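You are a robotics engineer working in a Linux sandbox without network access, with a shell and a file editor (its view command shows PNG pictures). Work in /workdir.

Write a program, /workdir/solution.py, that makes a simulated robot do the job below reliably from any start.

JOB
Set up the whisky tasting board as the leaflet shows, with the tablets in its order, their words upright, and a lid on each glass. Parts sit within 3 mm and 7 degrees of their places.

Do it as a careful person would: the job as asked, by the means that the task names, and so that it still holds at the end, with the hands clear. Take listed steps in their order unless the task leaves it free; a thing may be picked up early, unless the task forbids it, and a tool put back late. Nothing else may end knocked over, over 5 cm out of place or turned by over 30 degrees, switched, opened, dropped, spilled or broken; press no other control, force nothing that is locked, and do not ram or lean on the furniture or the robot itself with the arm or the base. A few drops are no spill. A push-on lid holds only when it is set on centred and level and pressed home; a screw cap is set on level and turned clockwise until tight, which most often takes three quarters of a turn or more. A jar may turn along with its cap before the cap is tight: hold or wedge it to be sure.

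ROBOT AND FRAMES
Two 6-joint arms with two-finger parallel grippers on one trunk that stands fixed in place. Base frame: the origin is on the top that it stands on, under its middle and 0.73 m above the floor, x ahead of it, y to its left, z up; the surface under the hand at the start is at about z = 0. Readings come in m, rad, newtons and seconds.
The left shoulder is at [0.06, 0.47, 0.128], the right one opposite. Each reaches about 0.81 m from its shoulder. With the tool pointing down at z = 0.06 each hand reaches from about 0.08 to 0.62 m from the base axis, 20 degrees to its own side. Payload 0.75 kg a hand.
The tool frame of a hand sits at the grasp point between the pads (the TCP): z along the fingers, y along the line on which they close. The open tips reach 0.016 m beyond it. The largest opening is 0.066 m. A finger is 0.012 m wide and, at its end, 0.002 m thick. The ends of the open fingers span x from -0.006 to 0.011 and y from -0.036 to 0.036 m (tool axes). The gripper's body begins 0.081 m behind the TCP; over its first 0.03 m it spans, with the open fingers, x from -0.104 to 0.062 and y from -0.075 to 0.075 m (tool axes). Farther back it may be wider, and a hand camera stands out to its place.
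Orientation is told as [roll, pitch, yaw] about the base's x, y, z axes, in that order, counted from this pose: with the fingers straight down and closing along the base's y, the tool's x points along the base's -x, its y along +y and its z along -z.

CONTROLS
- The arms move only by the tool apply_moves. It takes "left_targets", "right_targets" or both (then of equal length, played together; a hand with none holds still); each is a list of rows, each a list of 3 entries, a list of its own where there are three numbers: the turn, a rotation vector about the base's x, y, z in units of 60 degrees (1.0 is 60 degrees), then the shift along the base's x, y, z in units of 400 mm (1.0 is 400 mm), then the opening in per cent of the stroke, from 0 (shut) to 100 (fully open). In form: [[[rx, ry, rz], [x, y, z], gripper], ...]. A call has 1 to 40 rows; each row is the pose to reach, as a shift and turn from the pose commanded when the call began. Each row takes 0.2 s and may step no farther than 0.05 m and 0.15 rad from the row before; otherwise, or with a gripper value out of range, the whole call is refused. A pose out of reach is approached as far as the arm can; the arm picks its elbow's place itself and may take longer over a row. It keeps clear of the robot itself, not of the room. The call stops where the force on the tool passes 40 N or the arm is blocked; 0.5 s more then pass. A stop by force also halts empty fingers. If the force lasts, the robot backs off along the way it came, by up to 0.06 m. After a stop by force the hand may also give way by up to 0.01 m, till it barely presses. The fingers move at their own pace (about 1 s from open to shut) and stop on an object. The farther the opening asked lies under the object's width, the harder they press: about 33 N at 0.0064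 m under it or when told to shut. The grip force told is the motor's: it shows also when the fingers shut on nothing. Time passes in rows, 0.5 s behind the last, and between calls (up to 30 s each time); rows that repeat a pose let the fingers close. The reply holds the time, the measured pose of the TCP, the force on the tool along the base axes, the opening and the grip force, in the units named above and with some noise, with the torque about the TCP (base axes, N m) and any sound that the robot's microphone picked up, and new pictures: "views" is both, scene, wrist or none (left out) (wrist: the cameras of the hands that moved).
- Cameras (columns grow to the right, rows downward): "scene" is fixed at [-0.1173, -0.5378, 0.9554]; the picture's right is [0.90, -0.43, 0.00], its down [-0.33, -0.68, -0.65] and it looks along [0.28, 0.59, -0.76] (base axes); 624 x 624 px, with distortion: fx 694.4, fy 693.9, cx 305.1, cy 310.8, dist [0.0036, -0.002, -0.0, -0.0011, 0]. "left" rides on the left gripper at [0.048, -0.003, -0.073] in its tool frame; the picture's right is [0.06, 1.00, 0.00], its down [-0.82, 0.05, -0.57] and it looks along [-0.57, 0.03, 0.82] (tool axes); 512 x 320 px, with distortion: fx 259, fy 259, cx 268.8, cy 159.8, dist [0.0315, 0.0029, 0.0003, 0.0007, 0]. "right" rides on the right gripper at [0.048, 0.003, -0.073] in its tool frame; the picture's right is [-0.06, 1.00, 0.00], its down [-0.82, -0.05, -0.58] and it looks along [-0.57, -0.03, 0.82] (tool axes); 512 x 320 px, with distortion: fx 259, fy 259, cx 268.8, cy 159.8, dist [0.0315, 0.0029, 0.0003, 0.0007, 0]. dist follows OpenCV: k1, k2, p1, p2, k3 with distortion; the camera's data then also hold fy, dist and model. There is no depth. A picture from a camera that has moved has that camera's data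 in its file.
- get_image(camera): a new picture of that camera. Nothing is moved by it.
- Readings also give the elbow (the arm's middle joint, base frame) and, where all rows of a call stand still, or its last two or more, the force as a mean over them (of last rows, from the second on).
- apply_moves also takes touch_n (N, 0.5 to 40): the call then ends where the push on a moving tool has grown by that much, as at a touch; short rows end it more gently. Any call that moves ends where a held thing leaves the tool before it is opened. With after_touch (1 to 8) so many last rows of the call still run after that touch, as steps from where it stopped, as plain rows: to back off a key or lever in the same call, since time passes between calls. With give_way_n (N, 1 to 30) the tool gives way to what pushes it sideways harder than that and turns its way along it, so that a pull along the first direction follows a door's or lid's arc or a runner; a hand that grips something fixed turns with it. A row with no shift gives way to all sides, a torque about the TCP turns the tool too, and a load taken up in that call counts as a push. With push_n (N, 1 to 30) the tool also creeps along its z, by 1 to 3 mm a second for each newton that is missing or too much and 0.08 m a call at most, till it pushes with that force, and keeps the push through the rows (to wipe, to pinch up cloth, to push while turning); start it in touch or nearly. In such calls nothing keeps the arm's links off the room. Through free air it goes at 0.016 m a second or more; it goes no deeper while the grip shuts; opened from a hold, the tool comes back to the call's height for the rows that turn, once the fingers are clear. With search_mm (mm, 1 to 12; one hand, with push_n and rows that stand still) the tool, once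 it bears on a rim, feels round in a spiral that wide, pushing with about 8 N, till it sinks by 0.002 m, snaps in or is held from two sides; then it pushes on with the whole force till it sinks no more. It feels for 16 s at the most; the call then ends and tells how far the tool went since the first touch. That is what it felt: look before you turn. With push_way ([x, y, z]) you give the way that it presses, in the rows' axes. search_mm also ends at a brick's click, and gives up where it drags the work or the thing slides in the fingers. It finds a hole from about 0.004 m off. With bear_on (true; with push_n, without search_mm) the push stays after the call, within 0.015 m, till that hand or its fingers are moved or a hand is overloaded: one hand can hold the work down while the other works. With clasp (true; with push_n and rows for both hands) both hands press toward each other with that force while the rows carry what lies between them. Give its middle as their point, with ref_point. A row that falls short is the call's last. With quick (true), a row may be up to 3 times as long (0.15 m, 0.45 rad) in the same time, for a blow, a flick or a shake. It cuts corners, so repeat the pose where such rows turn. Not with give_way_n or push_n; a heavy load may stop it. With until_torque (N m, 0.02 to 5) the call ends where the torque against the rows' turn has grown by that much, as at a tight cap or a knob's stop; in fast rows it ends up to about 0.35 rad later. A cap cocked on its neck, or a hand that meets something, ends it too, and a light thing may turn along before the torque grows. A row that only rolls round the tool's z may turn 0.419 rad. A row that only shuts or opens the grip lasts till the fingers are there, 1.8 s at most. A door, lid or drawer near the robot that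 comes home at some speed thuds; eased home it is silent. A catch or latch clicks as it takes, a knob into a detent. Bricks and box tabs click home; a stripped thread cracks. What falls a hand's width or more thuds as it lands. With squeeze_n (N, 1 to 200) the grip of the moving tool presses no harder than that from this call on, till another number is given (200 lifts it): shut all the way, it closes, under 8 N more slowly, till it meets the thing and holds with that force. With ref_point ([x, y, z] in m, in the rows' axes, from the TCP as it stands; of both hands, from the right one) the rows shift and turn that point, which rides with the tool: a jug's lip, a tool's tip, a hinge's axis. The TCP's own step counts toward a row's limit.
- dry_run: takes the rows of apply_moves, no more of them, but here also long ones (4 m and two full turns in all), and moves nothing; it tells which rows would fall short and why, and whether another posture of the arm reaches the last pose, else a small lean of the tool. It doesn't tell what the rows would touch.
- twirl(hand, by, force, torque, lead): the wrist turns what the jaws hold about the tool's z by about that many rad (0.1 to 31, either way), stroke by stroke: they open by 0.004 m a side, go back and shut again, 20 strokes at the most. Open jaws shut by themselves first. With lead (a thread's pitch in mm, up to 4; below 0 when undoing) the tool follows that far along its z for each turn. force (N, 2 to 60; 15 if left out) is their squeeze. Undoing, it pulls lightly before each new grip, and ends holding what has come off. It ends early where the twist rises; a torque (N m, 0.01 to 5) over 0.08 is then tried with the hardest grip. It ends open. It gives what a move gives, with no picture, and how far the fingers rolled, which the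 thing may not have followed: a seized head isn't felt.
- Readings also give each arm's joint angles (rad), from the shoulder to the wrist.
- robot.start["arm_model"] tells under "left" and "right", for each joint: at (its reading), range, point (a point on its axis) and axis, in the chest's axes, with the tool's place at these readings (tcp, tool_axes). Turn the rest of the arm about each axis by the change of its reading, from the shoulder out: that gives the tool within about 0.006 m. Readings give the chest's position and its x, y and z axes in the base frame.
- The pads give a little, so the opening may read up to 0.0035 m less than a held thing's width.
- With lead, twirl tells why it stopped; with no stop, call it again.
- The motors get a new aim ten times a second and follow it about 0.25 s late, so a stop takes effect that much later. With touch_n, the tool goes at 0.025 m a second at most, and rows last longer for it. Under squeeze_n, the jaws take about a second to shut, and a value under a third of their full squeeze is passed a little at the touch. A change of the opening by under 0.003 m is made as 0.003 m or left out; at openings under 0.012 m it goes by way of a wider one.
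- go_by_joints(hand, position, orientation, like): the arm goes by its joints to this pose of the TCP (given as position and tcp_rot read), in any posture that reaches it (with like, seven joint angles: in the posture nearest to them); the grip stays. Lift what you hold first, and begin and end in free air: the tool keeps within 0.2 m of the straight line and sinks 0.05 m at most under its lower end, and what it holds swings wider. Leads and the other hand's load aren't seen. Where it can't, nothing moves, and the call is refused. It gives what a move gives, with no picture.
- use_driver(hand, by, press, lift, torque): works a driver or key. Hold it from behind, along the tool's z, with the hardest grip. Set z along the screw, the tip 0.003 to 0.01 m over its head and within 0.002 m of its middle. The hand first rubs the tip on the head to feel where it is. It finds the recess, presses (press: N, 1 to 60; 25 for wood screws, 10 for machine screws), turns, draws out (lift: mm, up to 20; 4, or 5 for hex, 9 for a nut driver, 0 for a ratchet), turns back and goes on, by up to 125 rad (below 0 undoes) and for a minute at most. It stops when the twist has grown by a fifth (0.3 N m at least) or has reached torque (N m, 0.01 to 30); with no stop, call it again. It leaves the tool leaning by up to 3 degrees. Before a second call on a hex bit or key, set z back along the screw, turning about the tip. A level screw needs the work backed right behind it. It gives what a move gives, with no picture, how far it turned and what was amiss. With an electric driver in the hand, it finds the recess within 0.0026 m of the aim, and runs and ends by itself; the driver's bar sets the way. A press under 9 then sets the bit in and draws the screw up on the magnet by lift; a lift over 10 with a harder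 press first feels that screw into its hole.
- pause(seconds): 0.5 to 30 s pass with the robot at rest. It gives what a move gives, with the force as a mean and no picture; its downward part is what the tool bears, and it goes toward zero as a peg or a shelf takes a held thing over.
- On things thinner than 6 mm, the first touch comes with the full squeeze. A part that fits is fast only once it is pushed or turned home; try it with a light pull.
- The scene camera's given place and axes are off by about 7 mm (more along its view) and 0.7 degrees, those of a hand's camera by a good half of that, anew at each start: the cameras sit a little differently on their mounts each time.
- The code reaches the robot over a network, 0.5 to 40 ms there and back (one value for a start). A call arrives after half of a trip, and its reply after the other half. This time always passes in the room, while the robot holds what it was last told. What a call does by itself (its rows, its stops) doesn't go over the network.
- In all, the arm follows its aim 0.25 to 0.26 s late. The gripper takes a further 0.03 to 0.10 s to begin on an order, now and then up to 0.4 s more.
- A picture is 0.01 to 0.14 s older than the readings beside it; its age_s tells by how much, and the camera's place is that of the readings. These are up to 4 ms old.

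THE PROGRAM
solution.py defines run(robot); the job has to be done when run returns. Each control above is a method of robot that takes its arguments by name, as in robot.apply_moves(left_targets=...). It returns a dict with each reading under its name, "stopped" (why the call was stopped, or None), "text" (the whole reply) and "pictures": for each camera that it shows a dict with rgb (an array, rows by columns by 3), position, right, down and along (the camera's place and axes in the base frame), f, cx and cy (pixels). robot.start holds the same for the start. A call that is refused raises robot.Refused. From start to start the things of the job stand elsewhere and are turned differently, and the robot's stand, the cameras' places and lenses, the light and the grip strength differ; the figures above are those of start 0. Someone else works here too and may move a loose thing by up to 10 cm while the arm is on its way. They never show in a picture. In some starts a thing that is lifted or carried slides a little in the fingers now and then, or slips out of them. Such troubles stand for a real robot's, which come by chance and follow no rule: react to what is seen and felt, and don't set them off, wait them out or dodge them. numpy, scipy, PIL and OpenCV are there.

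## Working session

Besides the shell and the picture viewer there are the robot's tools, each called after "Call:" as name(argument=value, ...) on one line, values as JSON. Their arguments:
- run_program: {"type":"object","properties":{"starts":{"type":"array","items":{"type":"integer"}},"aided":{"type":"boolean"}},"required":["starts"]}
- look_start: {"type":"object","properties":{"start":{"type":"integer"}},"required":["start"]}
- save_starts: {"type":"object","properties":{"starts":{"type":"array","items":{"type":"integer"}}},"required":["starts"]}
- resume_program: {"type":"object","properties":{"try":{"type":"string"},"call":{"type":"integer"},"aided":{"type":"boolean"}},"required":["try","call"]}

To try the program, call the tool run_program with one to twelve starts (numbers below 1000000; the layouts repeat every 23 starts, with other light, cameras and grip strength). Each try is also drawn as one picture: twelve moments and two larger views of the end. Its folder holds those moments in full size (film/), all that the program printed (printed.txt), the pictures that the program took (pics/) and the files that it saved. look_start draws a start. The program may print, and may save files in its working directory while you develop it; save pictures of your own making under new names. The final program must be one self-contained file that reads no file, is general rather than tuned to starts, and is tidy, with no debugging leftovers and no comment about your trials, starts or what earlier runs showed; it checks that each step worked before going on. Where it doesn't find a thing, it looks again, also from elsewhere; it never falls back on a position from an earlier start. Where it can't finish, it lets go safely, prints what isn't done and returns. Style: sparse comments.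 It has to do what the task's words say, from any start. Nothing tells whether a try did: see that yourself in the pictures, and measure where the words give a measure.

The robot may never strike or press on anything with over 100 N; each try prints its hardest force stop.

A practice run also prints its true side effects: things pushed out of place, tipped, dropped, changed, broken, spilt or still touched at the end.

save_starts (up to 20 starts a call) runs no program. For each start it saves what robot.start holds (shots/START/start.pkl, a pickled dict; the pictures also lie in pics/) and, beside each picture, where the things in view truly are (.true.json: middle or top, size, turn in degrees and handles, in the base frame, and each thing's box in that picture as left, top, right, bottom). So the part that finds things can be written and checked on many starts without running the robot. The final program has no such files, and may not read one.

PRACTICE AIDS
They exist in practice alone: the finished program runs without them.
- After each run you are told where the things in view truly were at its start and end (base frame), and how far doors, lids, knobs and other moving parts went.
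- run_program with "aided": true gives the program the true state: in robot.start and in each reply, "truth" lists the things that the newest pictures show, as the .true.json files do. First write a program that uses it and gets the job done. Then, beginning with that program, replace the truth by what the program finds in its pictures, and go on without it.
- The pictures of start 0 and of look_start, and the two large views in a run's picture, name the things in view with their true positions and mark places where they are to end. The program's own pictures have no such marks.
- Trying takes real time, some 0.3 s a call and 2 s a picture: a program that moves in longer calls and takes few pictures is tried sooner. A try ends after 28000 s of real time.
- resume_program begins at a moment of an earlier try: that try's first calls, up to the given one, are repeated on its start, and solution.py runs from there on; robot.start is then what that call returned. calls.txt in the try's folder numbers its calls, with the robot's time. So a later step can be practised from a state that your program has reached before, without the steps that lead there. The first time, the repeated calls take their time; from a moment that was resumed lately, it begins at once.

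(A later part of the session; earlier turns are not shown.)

```bash
cd /workdir && cat src/d_view.py src/e_shapes.py
```

```text
# ---------------------------------------------------------------- pictures

# Each tint is told by a sum of the red and the blue hue: their weights, where it begins and how softly.
TINTS = {"yellow": (-1, -1, 0.45, 0.3), "red": (1, 0.5, 0.22, 0.2), "blue": (-0.3, 1, -0.22, 0.15)}
STEP, FALL, DARK_LINE, THIN_LINE, ANY_LINE = range(5)
FINGER_OUTLINE = np.array([[20.3, 29.0, -45], [8.7, 0.2, 15.6], [-1.15, -0.2, 14.5], [-23.3, 6.0, -45]]) * MM


def sample(image, uv):
    flat = uv.astype(np.float32).reshape(uv.shape[0], -1, 2)
    values = cv2.remap(image, flat, None, cv2.INTER_LINEAR, borderMode=cv2.BORDER_REPLICATE)
    return values.reshape(uv.shape[:-1] + image.shape[2:])


def blur(image, sigma):
    return cv2.GaussianBlur(image, (0, 0), sigma)


def hues(colours):
    """Red and blue against green, on a log scale."""
    return np.log((colours[..., ::2] + 6) / (colours[..., 1:2] + 6))


def tint_of(colours, tint):
    """From 0 to 1, how clearly colours have a tablet's tint."""
    *weights, start, softness = np.float32(TINTS[tint])
    return np.clip((hues(colours) @ weights - start) / softness, 0, 1) * np.clip(colours.max(-1) / 20 - 1, 0, 1)


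def finger_outlines(width):
    return [(FINGER_OUTLINE + [0, width / 2, 0]) * [1, side, 1] for side in (1, -1)]


def contrast(change, colour):
    """Strength of a change of colour; one of hue counts more than one of light."""
    level = norm(colour, axis=-1) + 25
    light = (change * colour).sum(-1) / (level - 24.9)
    return np.sqrt(0.6 * light ** 2 + 6 * np.maximum((change ** 2).sum(-1) - light ** 2, 0)) / level


class View:
    """A picture of a hand camera with the readings that go with it."""

    def __init__(self, arm, picture):
        self.arm, self.joints, self.width = arm, arm.joints, arm.width
        self.image = blur(picture["rgb"].astype(np.float32), 0.7)
        self.focal = np.array([picture["f"], picture.get("fy", picture["f"])], np.float32)
        self.centre = np.array([picture["cx"], picture["cy"]], np.float32)
        self.lens = np.float32(picture["dist"])
        self.size = np.array(self.image.shape[1::-1])
        self.place()

    def place(self, spare=0.0):
        """Takes over the arm's present calibration. With spare, edges that touch the fingers' insides stay in sight."""
        self.tool = self.arm.true_pose(self.joints)
        self.pose = self.tool @ self.arm.mount
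        self.free, self.maps = np.ones(self.image.shape[:2], np.uint8), {}
        for outline in finger_outlines(self.width + 2 * spare):
            self.hide(carry(self.tool, outline), 4)

    def hide(self, points, margin):
        """Leaves out the part of the picture that a convex thing covers."""
        points = carry(inverse(self.pose), points)
        points = points[points[:, 2] > 8 * MM]
        if len(points) > 2:
            hull = cv2.convexHull(np.clip(self.pixels(points), -4000, 4000).astype(np.int32))
            cv2.fillConvexPoly(self.free, hull, 0)
            cv2.polylines(self.free, [hull], True, 0, 2 * margin)

    def pixels(self, points):
        """Where points given in the camera's frame show."""
        z = np.maximum(points[..., 2], 1e-3)
        x, y = points[..., 0] / z, points[..., 1] / z
        k1, k2, p1, p2, _ = self.lens
        rr = np.minimum(x * x + y * y, 3)
        gain = 1 + rr * (k1 + rr * k2) + 2 * (p1 * y + p2 * x)
        return np.stack([x * gain + p2 * rr, y * gain + p1 * rr], -1) * self.focal + self.centre

    def project(self, points):
        return self.pixels(carry(inverse(self.pose), points))

    def shows(self, uv):
        inside = (uv[..., 0] > 2) & (uv[..., 1] > 2) & (uv[..., 0] < self.size[0] - 3) & (uv[..., 1] < self.size[1] - 3)
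        u, v = (np.where(inside, uv[..., i] + 0.5, 0).astype(np.int32) for i in (0, 1))
        return inside & (self.free[v, u] > 0)

    def layer(self, tint):
        """The picture, or a grey one that is light where it has a tint."""
        if tint and tint not in self.maps:
            self.maps[tint] = np.dstack([100 + 100 * blur(tint_of(self.image, tint), 0.6)] * 3)
        return self.maps[tint] if tint else self.image

    def edges_near(self, uv, normals, kinds, scale, spread, tint):
        """How far along each normal the nearest fitting edge lies, and how clear it is."""
        half = np.select([kinds < DARK_LINE, kinds == THIN_LINE], [0.5, 1.5], np.clip(1.1 * MM * scale, 1.5, 6))[:, None, None]
        ticks = np.arange(-2.5 * spread - 1.5, 2.5 * spread + 1.6, 0.5)
        spots = uv[:, None] + normals[:, None] * ticks[:, None]
        along = normals[:, None, ::-1] * [1, -1]

        def strip(across):
            return sum(sample(self.layer(tint), spots + normals[:, None] * across + along * k) for k in (-1, 0, 1)) / 3

        before, after = strip(-half), strip(half)
        colour = (before + after).mean(1, keepdims=True) / 2
        fall = (before - after)[..., 0] / (colour[..., 0] + 15)
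        kind = kinds[:, None]
        strength = np.where(kind == FALL, fall, contrast(before - after, colour))
        if (kinds >= DARK_LINE).any():
            middle = (strip(-half / 3) + strip(half / 3)).mean(-1) / 2
            level = colour.mean(-1) + 15
            dip, uneven = ((before + after).mean(-1) / 2 - middle) / level, 0.3 * abs((before - after).mean(-1)) / level
            strength = np.where(kind < DARK_LINE, strength, (np.where(kind == ANY_LINE, abs(dip), dip) - uneven) / 2)
        low, mid, high = strength[:, :-2], strength[:, 1:-1], strength[:, 2:]
        peaks = (mid >= low) & (mid > high) & (mid > 0.015)
        merit = peaks * np.sqrt(np.clip(mid, 0, 0.2)) * np.exp(-0.5 * (ticks[1:-1] / spread / 1.5) ** 2)
        pick = np.arange(len(uv)), merit.argmax(1)
        low, mid, high = low[pick], mid[pick], high[pick]
        offsets = ticks[1:-1][pick[1]] + 0.25 * (low - high) / np.minimum(low - 2 * mid + high, -1e-6)
        return offsets * peaks[pick], peaks[pick] * np.clip(mid / 0.06, 0, 1)

    def edge_map(self, lines, tolerance, tint):
        """For eight directions, how clear an edge or a dark line there is near each pixel."""
        if (lines, tolerance, tint) not in self.maps:
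            image = self.layer(tint)
            if lines:
                grey = image.mean(-1)
                xx, xy, yy = (cv2.Sobel(grey, -1, a, 2 - a) / 4 for a in (2, 1, 0))
                strength = np.maximum(np.sqrt((xx - yy) ** 2 + 4 * xy ** 2) - 0.5 * np.maximum(-xx - yy, 0) * 4, 0)
                strength *= (xx + yy > 0) / (blur(grey, 2) + 15) / 0.1
            else:
                dx, dy = cv2.Sobel(image, -1, 1, 0) / 8, cv2.Sobel(image, -1, 0, 1) / 8
                xx, yy = contrast(dx, image) ** 2, contrast(dy, image) ** 2
                xy = (contrast(dx + dy, image) ** 2 - xx - yy) / 2
                xx, xy, yy = blur(xx, 0.8), blur(xy, 0.8), blur(yy, 0.8)
                strength = ((xx - yy) ** 2 + 4 * xy ** 2) ** 0.25 / 0.08
            strength = np.clip(strength * 1.15 - 0.15, 0, 1) * self.free
            double = np.arctan2(2 * xy, xx - yy)
            disc = cv2.getStructuringElement(cv2.MORPH_ELLIPSE, (2 * tolerance + 1,) * 2)
            layers = []
            for k in range(8):
                layer = strength * np.clip(2.5 * np.cos(double - k * np.pi / 4) - 1.2, 0, 1)
                layer = blur(cv2.dilate(layer, disc), 0.6 * tolerance)
                layers.append(255 * layer * (1 - 0.7 * blur(layer, 4 + 2 * tolerance)))
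            self.maps[lines, tolerance, tint] = np.array(layers).astype(np.uint8)
        return self.maps[lines, tolerance, tint]


# ---------------------------------------------------------------- outlines and their fit

class Outline:
    """The edges that a shape shows from a given eye point."""

    def __init__(self):
        self.creases, self.flanks, self.tubes = np.zeros((0, 15)), np.zeros((0, 5)), np.zeros((0, 8))

    def sweep(self, corners, origins, outward, up, kind=STEP, inner=False):
        """Adds the creases of an anticlockwise profile at each station; inner ones show within the silhouette too."""
        corners = np.array(corners, float) * MM
        sides = unit(np.diff(corners, axis=0))[:, ::-1] * [1, -1]
        axes = np.stack(np.broadcast_arrays(outward, up, origins)[:2], 1)
        for corner, first, second in zip(corners[1:-1], sides, sides[1:]):
            parts = [origins + corner @ axes, np.cross(axes[:, 0], axes[:, 1]), first @ axes, second @ axes]
            flags = [kind, inner, first[0] * second[1] > first[1] * second[0]]
            self.creases = np.vstack([self.creases, np.c_[np.hstack(parts), np.tile(flags, (len(axes), 1))]])
        return self

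    def rims(self, corners, count=40, centre=(0, 0, 0), **options):
        return self.sweep(corners, np.tile(np.array(centre, float) * MM, (count, 1)), circle(1, 0, count), Z, **options)

    def straight(self, corners, first, last, outward, up, count, **options):
        origins = np.linspace(first, last, count) * MM
        return self.sweep(corners, origins, np.array(outward, float), np.array(up, float), **options)

    def flank(self, profile, count, kind=STEP):
        """Adds the sides of a turned body with this profile of radii and heights."""
        points, tangents = along_curve(np.array(profile, float) * MM, count)
        self.flanks = np.vstack([self.flanks, np.c_[points, tangents[:, 1], -tangents[:, 0], np.full(count, kind)]])
        return self

    def tube(self, path, radius, count, kind=STEP):
        points, tangents = along_curve(np.array(path, float) * MM, count)
        self.tubes = np.vstack([self.tubes, np.c_[points, tangents, np.tile([radius * MM, kind], (count, 1))]])
        return self

    def seen_from(self, eye):
        """Points on the edges, the outward normals of their planes of sight, and their kinds."""
        points, tangents, first, second = (self.creases[:, k:k + 3] for k in (0, 3, 6, 9))
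        rays = points - eye
        front = [(rays * normal).sum(1) < 0 for normal in (first, second)]
        planes = unit(np.cross(rays, tangents))
        outward = np.where((front[0] & front[1])[:, None], first, first + second)
        planes *= np.sign((planes * outward).sum(1, keepdims=True))
        keep = np.where(front[0] == front[1], front[0] * self.creases[:, 13], self.creases[:, 14]) > 0
        found = [np.c_[points, planes, self.creases[:, 12]][keep]]
        r, z, nr, nz, kinds = self.flanks.T
        cosine = (nr * r - nz * (eye[2] - z)) / (nr * np.hypot(eye[0], eye[1]) + 1e-12)
        centres, radii = self.tubes[:, :3], self.tubes[:, 6:7]
        across = unit(np.cross(centres - eye, self.tubes[:, 3:6]))
        for side in (1, -1):
            angle = np.arctan2(eye[1], eye[0]) + side * np.arccos(np.clip(cosine, -1, 1))
            c, s = np.cos(angle), np.sin(angle)
            found.append(np.c_[r * c, r * s, z, nr * c, nr * s, nz, kinds][abs(cosine) < 0.95])
            found.append(np.c_[centres + side * radii * across, side * across, self.tubes[:, 7]][(radii[:, 0] > 0) | (side > 0)])
        found = np.vstack(found)
        return found[:, :3], found[:, 3:6], found[:, 6].astype(int)


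def along_curve(corners, count):
    lengths = np.r_[0, np.cumsum(norm(np.diff(corners, axis=0), axis=1))]
    curve = make_interp_spline(lengths, corners, min(2, len(corners) - 1))
    at = (np.arange(count) + 0.5) / count * lengths[-1]
    return curve(at), unit(curve(at, 1))


Fit = namedtuple("Fit", "pose support count weight")
FINE, COARSE = (3, 2, 1.5, 1.5), (8, 6, 4, 3, 2, 1.5)


def fit(outline, pose, views, play, pivot=None, spreads=(4, 3, 2, 1.5, 1, 1), tint=None):
    """Draws an outline onto the edges in the views; with a tint, first onto the border of that tint.

    play is how far the pose may be off, in degrees and mm about the pivot. The result tells what share
    of the edge points found an edge, how many were in sight, and how well they fix the pose.
    """
    pivot = pose if pivot is None else pivot
    local = inverse(pivot) @ pose
    prior = np.diag(1 / (np.array(play, float) * np.repeat([DEG, MM], 3)) ** 2)
    change = np.zeros(6)
    for layer, spread in [(tint, spread) for spread in spreads] + [(None, 1)] * (3 if tint else 0):
        placed, rows = twist(change) @ local, [np.zeros((0, 8))]
        for view in views:
            T = inverse(view.pose) @ pivot @ placed
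            points, planes, kinds = outline.seen_from(inverse(T)[:3, 3])
            seen, facing = carry(T, points), planes @ T[:3, :3].T
            uv = view.pixels(seen)
            ok = view.shows(uv) & (seen[:, 2] > 15 * MM)
            if ok.any():
                scale = view.focal[0] / seen[ok, 2]
                offsets, clarity = view.edges_near(uv[ok], unit(facing[ok, :2]), kinds[ok], scale, spread, layer)
                lever, push = carry(placed, points[ok]) - change[3:], planes[ok] @ placed[:3, :3].T
                gain = scale / norm(facing[ok, :2], axis=1)
                rows.append(np.c_[np.c_[np.cross(lever, push), push] * gain[:, None], offsets, clarity])
        rows = np.vstack(rows)
        slopes, offsets, clarity = rows[:, :6], rows[:, 6], rows[:, 7]
        step = np.zeros(6)
        for width in np.array([2, 1.4, 1, 1, 1]) * spread * 0.6:
            trust = clarity / (1 + ((offsets - slopes @ step) / width) ** 2) ** 2 / (0.3 + 0.3 * spread) ** 2
            weight = slopes.T @ (slopes * trust[:, None])
            step = np.linalg.solve(weight + prior, slopes.T @ (trust * offsets) - prior @ change)
        change = change + step
        if layer == tint:
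            hits = np.minimum(2 * clarity, 1) * (abs(offsets - slopes @ step) < spread)
    return Fit(pivot @ twist(change) @ local, hits.sum() / max(len(hits), 1), len(hits), weight)


def match(outline, pose, moves, views, tolerance, most=70, tint=None):
    """For each move of a pose, how well the outline lies on edges, and in how many views."""
    total, sight = np.zeros((2, len(moves)))
    for view in views:
        back = inverse(view.pose)
        T = back @ pose
        points, planes, kinds = outline.seen_from(inverse(T)[:3, 3])
        keep = np.flatnonzero(kinds < THIN_LINE)
        keep = keep[np.linspace(0, len(keep) - 1, min(most, len(keep))).astype(int)]
        if T[2, 3] < 0.02 or (abs(view.pixels(carry(T, points)) - view.size / 2) > view.size / 2 + 60).any(1).all():
            continue
        facing = planes[keep] @ T[:3, :3].T
        layer = np.rint(np.arctan2(facing[:, 1], facing[:, 0]) / (np.pi / 8)).astype(int) % 8
        uv = view.pixels(carry(np.float32(back @ moves @ pose), np.float32(points[keep])))
        ok = view.shows(uv)
        u, v = (np.where(ok, uv[..., i] + 0.5, 0).astype(np.int32) for i in (0, 1))
        for lines in set(kinds[keep] == DARK_LINE):
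            values = view.edge_map(bool(lines), tolerance, tint)[layer, v, u] * (ok & ((kinds[keep] == DARK_LINE) == lines))
            total += values.mean(1) / 255
        sight += ok.mean(1)
    return total, sight


# ---------------------------------------------------------------- the things, in mm

BOARD_TOP = 24
STATIONS = (-125, -45, 35)
GLASS_ROW, SLOT_ROW, JUG_SPOT = 18, -40, 122


def board_outline():
    outline = Outline()

    def border(x, y, half_x, half_y, step, side):
        for way, long, short in ((X, half_y, half_x), (Y, half_x, half_y)):
            for out in (way, -way):
                middle, run = np.array([x, y, BOARD_TOP]) + out * short, np.cross(Z, out) * (long - 2)
                outline.straight([(0, -1), (0, 0), (-1, 0)], middle - run, middle + run, out * side, Z,
                                 max(2, int(2 * long / step)), kind=FALL, inner=True)

    border(0, 0, 170, 56, 6, 1)
    for x, y, radius in [(x, GLASS_ROW, 27.5) for x in STATIONS] + [(JUG_SPOT, 0, 26.5)]:
        outline.sweep([(0, -1), (0, 0), (-1, 0)], (circle(radius, BOARD_TOP, 40) + [x, y, 0]) * MM,
                      -circle(1, 0, 40), Z, kind=FALL, inner=True)
    for x in STATIONS:
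        border(x, SLOT_ROW, 22.8, 3.8, 3.5, -1)
    return outline


def fingers_outline(width):
    outline = Outline()
    for corners in finger_outlines(width):
        for ends, count in zip(([0, 1], [1, 2], [2, 3]), (24, 6, 24)):
            outline.tube(corners[ends] / MM, 0, count)
    return outline


BOARD_OUTLINE = board_outline()


def ring(radius, z):
    return circle(radius, z, 40)[np.r_[:40, 0]]


def ball_ring(radius, z, size, count=8):
    return np.c_[circle(radius, z, count), np.full(count, size)] * MM


class Kind:
    """What the parts of one sort share. A part's origin is the middle of its underside.

    It is held at the height waist, where it is width wide, with the fingers closing along one of closings.
    It repeats itself after a turn by heading, and sinks by depth into its place.
    """
    heading = None
    closings = np.arange(0, 360, 15) * DEG
    depth = 10 * MM
    hover = 45 * MM


BOWL = [(13, 47), (22, 55), (27.9, 76), (23.6, 100), (20.8, 123)]


class Glass(Kind):
    name = "glass"
    height, waist, width, opening, squeeze = 125 * MM, 76 * MM, 55 * MM, 66 * MM, 20
    hover = 68 * MM
    body = outline = Outline().tube(ring(20.55, 125.4), 0, 60, DARK_LINE).flank(BOWL, 20, ANY_LINE)
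    in_hand = Outline().tube(ring(20.55, 125.4), 0, 60, DARK_LINE).tube(ring(7.9, 43.7), 0, 30, THIN_LINE).flank(BOWL, 12, ANY_LINE)
    side_outline = Outline().flank(BOWL, 20).tube([(0, 0, 10), (0, 0, 36)], 2.2, 8).tube(ring(26, 1), 0, 30)
    lying = frame(turn(1, 88.5 * DEG), (-0.062, 0, 0.026))
    solids = [Solid(np.eye(4), 0, 0.1, 0.028), Solid(np.eye(4), 0.1, 0.125, 0.0235)]
    balls = np.vstack([beads((0, 0, 76, 29), (0, 0, 106, 26), 2), beads((0, 0, 15, 8), (0, 0, 45, 16), 2), ball_ring(22, 4, 4, 12)])


class Lid(Kind):
    name = "lid"
    height, waist, width, opening, squeeze = 25 * MM, 18.5 * MM, 15 * MM, 34 * MM, 20
    depth = 7 * MM
    body = outline = in_hand = (Outline().rims([(17, 5), (24, 5), (24, 8), (8, 8)], 48).flank([(8, 10), (8, 22)], 5)
                                .rims([(8, 20), (8, 23.5), (6.5, 25), (0, 25)], 20))
    solids = [Solid(np.eye(4), 0, 0.008, 0.024), Solid(np.eye(4), 0, 0.025, 0.008)]
    balls = np.vstack([ball_ring(21, 6, 4, 12), ball_ring(13, 4, 4, 6)])


JUG_LIP = [(22 * np.cos(a), 22 * np.sin(a)) for a in np.radians(np.arange(-120, 121, 30))]
JUG_LIP = np.c_[[(-28, 0), (-26, -4.5), (-19, -12.5)] + JUG_LIP + [(-19, 12.5), (-26, 4.5), (-28, 0)], np.full(15, 67.3)]
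JUG_HANDLE = [(26, 0, 62.5), (33, 0, 63.5), (39, 0, 58.5), (41.5, 0, 50), (39, 0, 41), (30, 0, 31)]


class Jug(Kind):
    name = "jug"
    height, waist, width, opening, squeeze = 68 * MM, 30 * MM, 48 * MM, 64 * MM, 20
    hover = 58 * MM
    closings = np.add.outer([90, 270], np.arange(-36, 37, 12)).ravel() * DEG
    heading = 2 * np.pi
    body = Outline().tube(ring(22, 67.3), 0, 40).flank([(25, 3), (25, 32)], 6)
    outline = in_hand = (Outline().tube(JUG_LIP, 0, 60).flank([(25, 3), (25, 32)], 8).flank([(24.6, 36), (21.5, 53)], 4)
                         .rims([(0, 0), (24, 0), (25, 1.5), (25, 30)], 30).tube(JUG_HANDLE, 3.2, 14))
    solids = [Solid(np.eye(4), 0, 0.068, 0.025), Solid(shift([0.0085, 0, 0]), 0.025, 0.068, 0.005, (0.0315, 0))]
    balls = np.vstack([ball_ring(20, 5, 5, 12), beads((0, 0, 26, 26), (0, 0, 50, 28), 2), beads((33, 0, 38, 10), (36, 0, 58, 10), 2)])


def tablet_outline(bottom):
    """The edges of a tablet that stands this deep in a slot."""
    outline, bevel = Outline(), 0.6

    def section(a, b):
        corners = [(a, -b + bevel), (a, b - bevel), (a - bevel, b), (-a + bevel, b)]
        corners += [(-x, -y) for x, y in corners]
        return corners + corners[:2]

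    outline.straight(section(22, 3), (0, 0, bottom + 2), (0, 0, 42), X, Y, 14)
    outline.straight(section(3, 22)[:6 if bottom else None], (-20, 0, 22), (20, 0, 22), Y, Z, 16)
    outline.straight(section(22, 22)[:6 if bottom else None], (0, -1.5, 22), (0, 1.5, 22), X, Z, 2)
    return outline


class Tablet(Kind):
    name = "tablet"
    height, waist, width, opening, squeeze = 44 * MM, 31 * MM, 43 * MM, 54 * MM, 20
    closings = np.array([0, np.pi])
    depth = 15 * MM
    heading = np.pi
    outline, in_hand = tablet_outline(15), tablet_outline(0)
    solids = [Solid(np.eye(4), 0, 0.044, 0, (0.022, 0.003))]
    balls = np.vstack([beads((-18, 0, z, 4), (18, 0, z, 4), 5) for z in (4, 22)])


LEAN = frame(turn(0, 63 * DEG))
LEAFLET = Outline()
for ends in ([(-205, 0, 0), (205, 0, 0)], [(-210, 5, 0), (-210, 292, 0)], [(210, 5, 0), (210, 292, 0)]):
    LEAFLET.tube(carry(LEAN, np.array(ends, float)), 0, 40)
LEAFLET_SOLIDS = [Solid(LEAN @ shift([0, 0.1485, 0]), -0.05, 0.001, 0, (0.21, 0.1485)), block((-0.21, 0.11, 0), (0.21, 0.2, 0.2))]
LEAFLET_TABLETS = np.array([(-76, 61.5, 0), (-47.5, 57.5, 0), (-18.5, 52.5, 0)]) * MM
```

```bash
cd /workdir && cat src/f_calib.py src/g_scene.py src/h_motion.py
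```

```text
# ---------------------------------------------------------------- calibration

# Joint offsets, camera mount and seat of an arm: how far each may be off.
ARM_PLAY = np.r_[[3 * DEG] * 6, [0.5 * DEG] * 3, [4 * MM] * 3, [0.6 * DEG] * 2, 1e-6, 6 * MM, 6 * MM, 2 * MM]
MODEL_NOISE = np.diag(np.repeat([0.03 * DEG, 0.15 * MM], 3) ** 2)

Sighting = namedtuple("Sighting", "arm joints seen root")


def sighting(view, found):
    """Where a fit about the camera puts a thing in the camera's frame, and how surely."""
    root = np.linalg.cholesky(inverse(inverse(found.weight + 100 * np.eye(6)) + MODEL_NOISE)).T
    return Sighting(view.arm, view.joints, inverse(view.pose) @ found.pose, root)


def sight_board(view, guesses, roughly):
    """Fits the board in one view. Roughly placed cameras are first turned till the outline matches."""
    fits = []
    for guess in guesses:
        if roughly:
            angles = np.arange(-8, 8.1) * DEG
            turns = grid(angles, angles, np.arange(-6, 7, 2) * DEG, [0], [0], [0])
            moves = view.pose @ twist(turns) @ inverse(view.pose)
            guess = moves[match(BOARD_OUTLINE, guess, moves, [view], 2, 120)[0].argmax()] @ guess
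        spreads = (5, 4, 3, 2, 1.5, 1, 1) if roughly else (3, 2, 1.5, 1, 1)
        fits.append(fit(BOARD_OUTLINE, guess, [view], (4, 4, 4, 15, 15, 15), view.pose, spreads))
    best = max(range(len(fits)), key=lambda i: fits[i].support * fits[i].count)
    found = fits[best]
    return (best, sighting(view, found)) if found.support > 0.75 and found.count > 120 else (None, None)


def sight_fingers(views):
    """Fits the open fingers in the mean of several views, in which all else blurs away."""
    view = copy.copy(views[0])
    view.image = np.mean([v.image for v in views], 0)
    view.free, view.maps = np.ones_like(view.free), {}
    outline = fingers_outline(np.mean([v.width for v in views]))
    offsets = np.arange(-10, 10.1) * MM
    moves = view.tool @ shift(grid(offsets, offsets, offsets[::2])) @ inverse(view.tool)
    guess = moves[match(outline, view.tool, moves, [view], 2)[0].argmax()] @ view.tool
    found = fit(outline, guess, [view], (0.7, 0.7, 0.7, 5, 5, 5), view.pose, (5, 4, 3, 2, 1.5, 1, 1))
    note("fingers", view.arm.name, found.support, found.count)
    return sighting(view, found) if found.support > 0.7 else None


def calibrate(arms, board, sightings, fingers):
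    """Finds the arms' errors from sightings of the board; returns the board's pose and each sighting's misfit."""
    groups = [[s for s in sightings if s.arm is arm] for arm in arms]
    tables = [[np.array(column) for column in list(zip(*group))[1:]] for group in groups]

    def adopt(x):
        for arm, errors in zip(arms, x[3:].reshape(len(arms), -1) * ARM_PLAY):
            arm.offsets, arm.mount = errors[:6], arm.given_mount @ twist(errors[6:12])
            arm.seat = shift(arm.shoulder) @ twist(errors[12:]) @ shift(-arm.shoulder)
        return board @ upright(0.01 * x[0], 0.01 * x[1], 0, 0.03 * x[2])

    def misfits(x):
        back, parts = inverse(adopt(x)), [np.zeros((0, 6))]
        for arm, table in zip(arms, tables):
            if table:
                joints, seen, roots = table
                parts.append(np.einsum("nij,nj->ni", roots, untwist(seen @ back @ arm.true_pose(joints) @ arm.mount)))
        return np.vstack(parts)

    def residuals(x):
        misfit = misfits(x)
        size = norm(misfit, axis=1, keepdims=True) + 1e-9
        tips = [0.5 * s.root @ untwist(s.seen @ s.arm.mount) for s in fingers if s]
        return np.concatenate([(misfit * np.sqrt(6 * (np.hypot(size, 3) - 3)) / size).ravel(), *tips, x[3:]])

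    x = least_squares(residuals, np.zeros(3 + len(arms) * len(ARM_PLAY)), max_nfev=40).x
    sizes = dict(zip(map(id, sum(groups, [])), norm(misfits(x), axis=1)))
    return adopt(x), np.array([sizes[id(s)] for s in sightings])


# ---------------------------------------------------------------- maps of the table

CELL = 3 * MM
MAP_X, MAP_Y = np.arange(-0.06, 0.78, CELL), np.arange(-0.62, 0.72, CELL)
MAP_XY = grid(MAP_X, MAP_Y).reshape(len(MAP_X), len(MAP_Y), 2)


def colours_at(view, points, steepness=0.0):
    """The colours that a view shows at the points, and where it shows them at least so steeply."""
    seen = carry(np.float32(inverse(view.pose)), np.float32(points))
    uv = view.pixels(seen)
    shown = view.shows(uv) & (seen[..., 2] > 0.02) & (view.pose[2, 3] - points[..., 2] > steepness * norm(seen, axis=-1))
    return sample(view.image, uv), shown


def vote(views, height, test):
    """For each cell at this height, the share of the views in which its colour passes the test, and their number."""
    points = np.dstack([MAP_XY, np.full(MAP_XY.shape[:2], height)])
    votes, counts = np.zeros((2,) + points.shape[:2], np.float32)
    for view in views:
        colours, shown = colours_at(view, points, 0.55)
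        votes += shown * test(view, colours)
        counts += shown
    return votes / (counts + 0.5), counts


def peaks(scores, spacing, count):
    """The highest cells of a map that lie at least so far apart."""
    scores, found = scores.copy(), []
    for _ in range(count):
        found.append(np.unravel_index(scores.argmax(), scores.shape))
        scores[norm(MAP_XY - MAP_XY[found[-1]], axis=-1) < spacing] = -np.inf
    return found


def is_wood(view, colours):
    red, blue = np.moveaxis(hues(colours), -1, 0)
    return (red > 0.17) & (red < 0.5) & (blue < -0.3) & (colours[..., 0] > 70)


def place_oblong(shares, half, margin, yaws):
    """Where a map is high within an oblong and low in a margin round it: the score and the yaw for each cell."""
    reach = int(norm(np.add(half, margin)) / CELL) + 1
    ticks = np.arange(-reach, reach + 1) * CELL
    scores = []
    for yaw in yaws:
        along, across = abs(grid(ticks, ticks) @ turn(2, yaw)[:2, :2]).T.reshape(2, len(ticks), -1)
        inside = (along < half[0]) & (across < half[1])
        around = (along < half[0] + margin) & (across < half[1] + margin) & ~inside
        scores.append(cv2.filter2D(shares, -1, inside / inside.sum() - around / around.sum()))
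    return np.max(scores, 0), yaws[np.argmax(scores, 0)]


def guess_board(views):
    """The pose of the wooden oblong of the board's size, both ways round."""
    scores, yaws = place_oblong(vote(views, BOARD_TOP * MM, is_wood)[0], (0.17, 0.056), 0.03, np.arange(0, 180, 4) * DEG)
    cell = peaks(scores, 0, 1)[0]
    note("board guess", scores[cell], MAP_XY[cell], yaws[cell])
    return [upright(*MAP_XY[cell], 0, yaws[cell] + flip) for flip in (0, np.pi)]


# ---------------------------------------------------------------- finding things

PRINTED_TINTS = {"yellow": (0.1, -1), "red": (1, 0.05), "blue": (-0.2, 1)}
NEUTRAL_HUE = np.array([0.08, -0.25])
RESTING_PLAY = (0.2, 0.2, 6, 4, 4, 1.5)
RACK_FLOOR = 5 * MM


def learn_table(views):
    """Takes the commonest hue that each camera sees before the robot for the table's."""
    points = grid(np.arange(0.1, 0.5, 0.01), np.arange(-0.2, 0.5, 0.01), [0])[None]
    for arm in {view.arm for view in views}:
        seen = [colours_at(view, points, 0.55) for view in views if view.arm is arm]
        arm.table_hue = np.median(hues(np.vstack([colours[shown] for colours, shown in seen])), 0)


def is_table(view, colours):
    return norm(hues(colours) - view.arm.table_hue, axis=-1) < 0.13


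def is_paper(view, colours):
    red, blue = np.moveaxis(hues(colours) - view.arm.table_hue, -1, 0)
    return (blue > 0.08) & (red < 0.25) & (colours[..., 1] > 110)


def steep_views(views, point, count=8):
    """The views that show a point best: from above and from near."""
    merits = []
    for view in views:
        seen = carry(inverse(view.pose), point[None])
        steepness = (view.pose[2, 3] - point[2]) / norm(seen)
        merits.append((seen[0, 2] > 0.02 and steepness > 0.55 and view.shows(view.pixels(seen))[0]) * steepness ** 2 / norm(seen))
    return [views[i] for i in np.argsort(merits)[::-1][:count] if merits[i] > 0]


def scan(outline, poses, views, area, tolerance=2):
    """For each cell of an area, how well the outline matches there in the best of the poses, and which that is."""
    scores, picks = np.zeros(area.shape), np.zeros(area.shape, int)
    height = carry(poses[0], outline.seen_from(inverse(poses[0])[:3, 2])[0])[:, 2].mean()
    for i, j in grid(range(0, area.shape[0], 14), range(0, area.shape[1], 14)):
        tile = np.s_[i:i + 14, j:j + 14]
        cells = MAP_XY[tile][area[tile]]
        if len(cells):
            middle = cells.mean(0)
            moves = shift(np.c_[cells - middle, np.zeros(len(cells))])
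            near = steep_views(views, np.r_[middle, height])
            results = [match(outline, upright(*middle) @ pose, moves, near, tolerance) for pose in poses]
            results = np.array([total / (sight + 0.15 * len(near) + 0.3) for total, sight in results])
            scores[tile][area[tile]], picks[tile][area[tile]] = results.max(0), results.argmax(0)
    return scores, picks


def headings(count, span=2 * np.pi):
    return [upright(0, 0, 0, yaw) for yaw in np.arange(count) * span / count]


def settle_fit(outline, pose, views, play=RESTING_PLAY, tint=None):
    """Fits a thing that rests on something level."""
    middle = carry(pose, outline.seen_from(inverse(pose)[:3, 2])[0]).mean(0)
    return fit(outline, pose, steep_views(views, middle), play, shift(middle), (3, 2, 1.5, 1.5 if tint else 1, 1.5 if tint else 1), tint)


def find_upright(kind, views, area, count):
    """Poses of round things that stand on the table."""
    scores, _ = scan(kind.body, [np.eye(4)], views, area)
    poses = []
    for cell in peaks(scores, 0.04, count):
        pose = upright(*MAP_XY[cell])
        if kind.heading:
            near, nudges = steep_views(views, pose[:3, 3] + Z * kind.height), shift(grid(*[[-CELL, 0, CELL]] * 2, [0]))
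            pose = max((pose @ T for T in headings(36)), key=lambda T: match(kind.outline, T, nudges, near, 2)[0].max())
        found = settle_fit(kind.outline, pose, views)
        note("found?", kind.name, MAP_XY[cell] / MM, scores[cell], found.support)
        if scores[cell] > 0.41 and found.support > 0.5:
            poses.append(found.pose)
    return poses


def find_lying(kind, views, area, count):
    """Poses of things that lie on their side."""
    rests = [T @ kind.lying for T in headings(36)]
    scores, picks = scan(kind.side_outline, rests, views, area)
    fits = []
    for cell in peaks(scores, 0.03, count + 3):
        fits.append(settle_fit(kind.side_outline, upright(*MAP_XY[cell]) @ rests[picks[cell]], views))
        note("lying?", kind.name, MAP_XY[cell] / MM, picks[cell], scores[cell], fits[-1].support)
    return [found.pose for found in sorted(fits, key=lambda found: -found.support)[:count] if found.support > 0.5]


def find_racked(tint, views, area):
    """The pose of the tablet of this tint, found by its top edge."""
    shares, counts = vote(views, RACK_FLOOR + Tablet.height, lambda view, colours: tint_of(colours, tint))
    scores, yaws = place_oblong(shares, (0.022, 0.004), 0.012, np.arange(0, 180, 6) * DEG)
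    scores *= area * np.clip((counts - 1) / 4, 0, 1)
    for cell in peaks(scores, 0.03, 2):
        found = settle_fit(Tablet.outline, upright(*MAP_XY[cell], RACK_FLOOR, yaws[cell]), views, tint=tint)
        note("tablet?", tint, MAP_XY[cell] / MM, scores[cell], found.support)
        if scores[cell] > 0.3 and found.support > 0.62:
            return [found.pose]
    return []


def find_leaflets(views, table):
    """Poses of the leaning sheets, found by their lower edges."""
    paper = vote(views, 0.0, is_paper)[0] - table
    ticks, yaws, scores = np.arange(-85, 86) * CELL, np.arange(-130, -49, 2) * DEG, []
    for yaw in yaws:
        along, back = (grid(ticks, ticks) @ turn(2, yaw)[:2, :2]).T.reshape(2, len(ticks), -1)
        inside = (abs(along) < 0.21) & (back > 0) & (back < 0.025)
        around = (abs(along) < 0.24) & (back > -0.015) & (back < 0.025) & ~inside
        scores.append(cv2.filter2D(paper, -1, inside / inside.sum() - around / around.sum()))
    scores, yaws = np.max(scores, 0), yaws[np.argmax(scores, 0)]
    guesses = [upright(*MAP_XY[cell], 0, yaws[cell]) for cell in peaks(scores, 0.38, 3) if scores[cell] > 0.65]
    return [fit(LEAFLET, T, views, (0.2, 0.2, 3, 8, 8, 1), spreads=(6, 4, 3, 2, 1.5, 1)).pose for T in guesses]


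def read_order(leaflet, views):
    """The tints of the tablets in the leaflet's picture of the finished board, or None."""
    points = carry(leaflet @ LEAN, LEAFLET_TABLETS[:, None] + grid(*[np.arange(-2, 3) * MM] * 2, [0]))
    seen = [colours for colours, shown in (colours_at(view, points, -1) for view in views) if shown.all()]
    if not seen:
        return None
    casts = hues(np.median(seen, (0, 2))) - NEUTRAL_HUE
    agreement = {order: min(unit(cast) @ unit(np.array(PRINTED_TINTS[tint])) * min(norm(cast) / 0.25, 1) for cast, tint in zip(casts, order))
                 for order in permutations(TINTS)}
    order = max(agreement, key=agreement.get)
    note("order", order, agreement[order], casts.ravel())
    return order if agreement[order] > 0.6 else None


def find_obstacles(views, area):
    """Stacks of boxes round whatever hides the table in an area, up to where the table shows past it."""
    _, labels = cv2.connectedComponents(cv2.morphologyEx(np.uint8(area), cv2.MORPH_OPEN, np.ones((3, 3))))
    solids = []
    for label in range(1, labels.max() + 1):
        cells = MAP_XY[labels == label]
        for height in (0.04, 0.07, 0.11, 0.15, 0.2):
            middle, size, angle = cv2.minAreaRect(np.float32(cells))
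            solids.append(Solid(upright(*middle, 0, angle * DEG), 0, height + 0.005, CELL, np.array(size) / 2))
            note("obstacle", np.array(middle) / MM, np.array(size) / MM, height)
            seen = [(view, *colours_at(view, np.c_[cells, np.full(len(cells), height)][None])) for view in views]
            cells = cells[~np.any([shown & is_table(view, colours) for view, colours, shown in seen], 0)[0]]
            if len(cells) < 8:
                break
    return solids


# ---------------------------------------------------------------- what is where

TRUNK = [Solid(np.eye(4), 0, 0.9, 0.035), Solid(np.eye(4), 0, 0.07, 0.052)]
UNKNOWN = [block((-1, -1, 0), (1, 1, 0.14)), block((0.51, -1, 0), (1, 1, 0.27))]


class Thing:
    """A part. While it is held, grip is its pose in the tool's frame; once it sits on the board, place is where."""

    def __init__(self, kind, pose, tint=None):
        self.kind, self.pose, self.tint = kind, pose, tint
        self.name = "%s %s" % (tint, kind.name) if tint else kind.name
        self.grip = self.place = None
        self.bias = np.eye(4)

    @property
    def middle(self):
        return carry(self.pose, Z[None] * self.kind.waist)[0]

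    @property
    def outline(self):
        return self.kind.outline if tilt_of(self.pose) < 0.5 else self.kind.side_outline

    def solids(self):
        return [solid.moved(self.pose) for solid in self.kind.solids]


class Scene:
    """The table with its walls, what stands on it for good, and the things of the job."""

    def __init__(self):
        self.back, self.left = 0.63, 0.57
        self.fixed, self.things, self.board = UNKNOWN, [], None

    def move_board(self, pose):
        pose = upright(*pose[:2, 3], 0, yaw_of(pose))
        for thing in self.things:
            if thing.place:
                thing.pose = pose @ inverse(self.board) @ thing.pose
        self.board = pose

    def holder(self, place):
        return next((thing for thing in self.things if thing.place is place), None)

    def mask(self, view, without=()):
        """Leaves the things out of a view."""
        for thing in self.things:
            if thing not in without:
                view.hide(np.vstack([solid.corners() for solid in thing.solids()]), 3)

    def standing(self, without=()):
        board = [] if self.board is None else [Solid(self.board, 0, BOARD_TOP * MM, 0, (0.17, 0.056))]
        return TRUNK + self.fixed + board + [solid for thing in self.things if thing not in without for solid in thing.solids()]

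    def solids(self, without=()):
        solids = self.standing(without) + [block((-1, -1, -0.2), (1, 1, 0))]
        for inset, low, high in ((0.03, 0, 2), (0, 0.27, 0.35)):
            solids += [block((self.back + inset, -1, low), (2, 1, high)), block((-1, self.left + inset, low), (1, 2, high))]
        return solids

    def free(self, margin, more=(), without=()):
        """The cells of the table that lie so far from all that stands on it."""
        points = np.dstack([MAP_XY, np.full(MAP_XY.shape[:2], 0.01)]).reshape(-1, 3)
        area = (points[:, 0] < self.back - margin) & (points[:, 1] < self.left - margin)
        for solid in self.standing(without) + list(more):
            area &= solid.distance(points) > margin
        return area.reshape(MAP_XY.shape[:2])


# ---------------------------------------------------------------- moving and looking round

CRUISE = 0.19


class Hands:
    """Moves both arms through the known scene."""

    def __init__(self, robot):
        self.arms = [Arm(robot, name) for name in ("left", "right")]
        self.lens = {arm: View(arm, robot.start["pictures"][arm.name]) for arm in self.arms}
        self.scene = Scene()
        self.rng = np.random.default_rng(0)

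    def other(self, arm):
        return self.arms[arm is self.arms[0]]

    def space(self, arm, opening=None, load=None, without=()):
        solids = self.scene.solids(without) + self.other(arm).base
        return Space(arm, solids, arm.opening if opening is None else opening, load)

    def park(self, arm):
        side = np.sign(arm.shoulder[1])
        spot = np.array([arm.shoulder[0] + 0.27, arm.shoulder[1] - side * 0.04, 0.29, 0, 0, 0])
        if norm(arm.state[:3] - spot[:3]) > 0.05:
            self.go(arm, spot)

    def go(self, arm, state, load=None, without=()):
        other = self.other(arm)
        if abs(other.state[1]) < 0.3 and abs(state[1] - arm.shoulder[1]) > 0.1:
            self.park(other)
        for _ in range(3):
            space = self.space(arm, load=load, without=without)
            space.solids += other.solids()
            way = space.route(arm.state, state, CRUISE if load is None else 0, steady=load is not None)
            if way is None:
                raise Trouble("no free way for the %s arm" % arm.name)
            if not arm.follow(*way, 35 * MM if load is None else 22 * MM):
                return
            if load is not None:
                break
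        raise Trouble("the %s arm was stopped on its way" % arm.name)

    def vantages(self, arm, targets, heights):
        """Free states round the targets, and how well the camera sees each target from them."""
        count = 3000
        low, high = targets.min(0) - 0.15, targets.max(0) + 0.15
        states = self.rng.uniform([*low[:2], heights[0], -2.6, -45 * DEG, 0], [*high[:2], heights[1], 2.6, 30 * DEG, 0], (count, 6))
        out = states[:, :2] - arm.shoulder[:2]
        states[:, 3] += np.arctan2(out[:, 1], out[:, 0])
        states = states[self.space(arm, FULL_OPENING).room(states) > 30 * MM]
        cameras = tool_pose(states) @ arm.mount
        seen = carry(inverse(cameras), targets)
        steep = (cameras[:, 2, 3:] - targets[:, 2]) / norm(seen, axis=-1)
        shown = self.lens[arm].shows(self.lens[arm].pixels(seen)) & (seen[..., 2] > 0.05)
        return states, shown * np.clip((steep - 0.55) / 0.3, 0, 1)

    def tour(self, arm, states):
        views, states = [], list(states)
        arm.opening = FULL_OPENING
        while states:
            nearest = np.argmin([norm((s - arm.state) * STRIDE) for s in states])
            try:
                self.go(arm, states.pop(nearest))
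                views.append(arm.look())
            except Trouble as trouble:
                note("tour", trouble)
                continue
        return views

    def look_over(self, arm, targets, count, heights=(0.2, 0.33)):
        """Takes views that between them show all targets from above."""
        states, quality = self.vantages(arm, targets, heights)
        need, chosen = np.ones(len(targets)), []
        for _ in range(min(count, len(states))):
            gain = quality @ need
            for i in chosen:
                gain *= np.clip(norm((states - states[i]) * STRIDE, axis=1) / 0.1, 0, 1)
            chosen.append(gain.argmax())
            need *= 1 - 0.7 * quality[chosen[-1]]
        return self.tour(arm, states[chosen])

    def look_at_board(self, arm, board, count):
        """Takes views of the board from postures that differ as much as they can."""
        targets = carry(board, BOARD_OUTLINE.creases[::4, :3])
        states, quality = self.vantages(arm, targets, (0.17, 0.32))
        states = states[np.argsort(-np.minimum(3 * quality, 1).mean(1))[:50]]
        joints = arm.joints_for(tool_pose(states)) * [2, 2, 2, 1, 1.5, 0.5]
        chosen = [0]
        while len(chosen) < min(count, len(states)):
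            chosen.append(np.min([norm(joints - joints[i], axis=1) for i in chosen], 0).argmax())
        return self.tour(arm, states[chosen])

    def look_round(self):
        views = []
        for arm, span, count in zip(self.arms[::-1], ((-0.27, 0.1), (0.0, 0.6)), (7, 12)):
            targets = grid(np.arange(0.02, 0.6, 0.03), np.arange(*span, 0.03), [0, 0.125])
            views += self.look_over(arm, targets, count)
        return views
```

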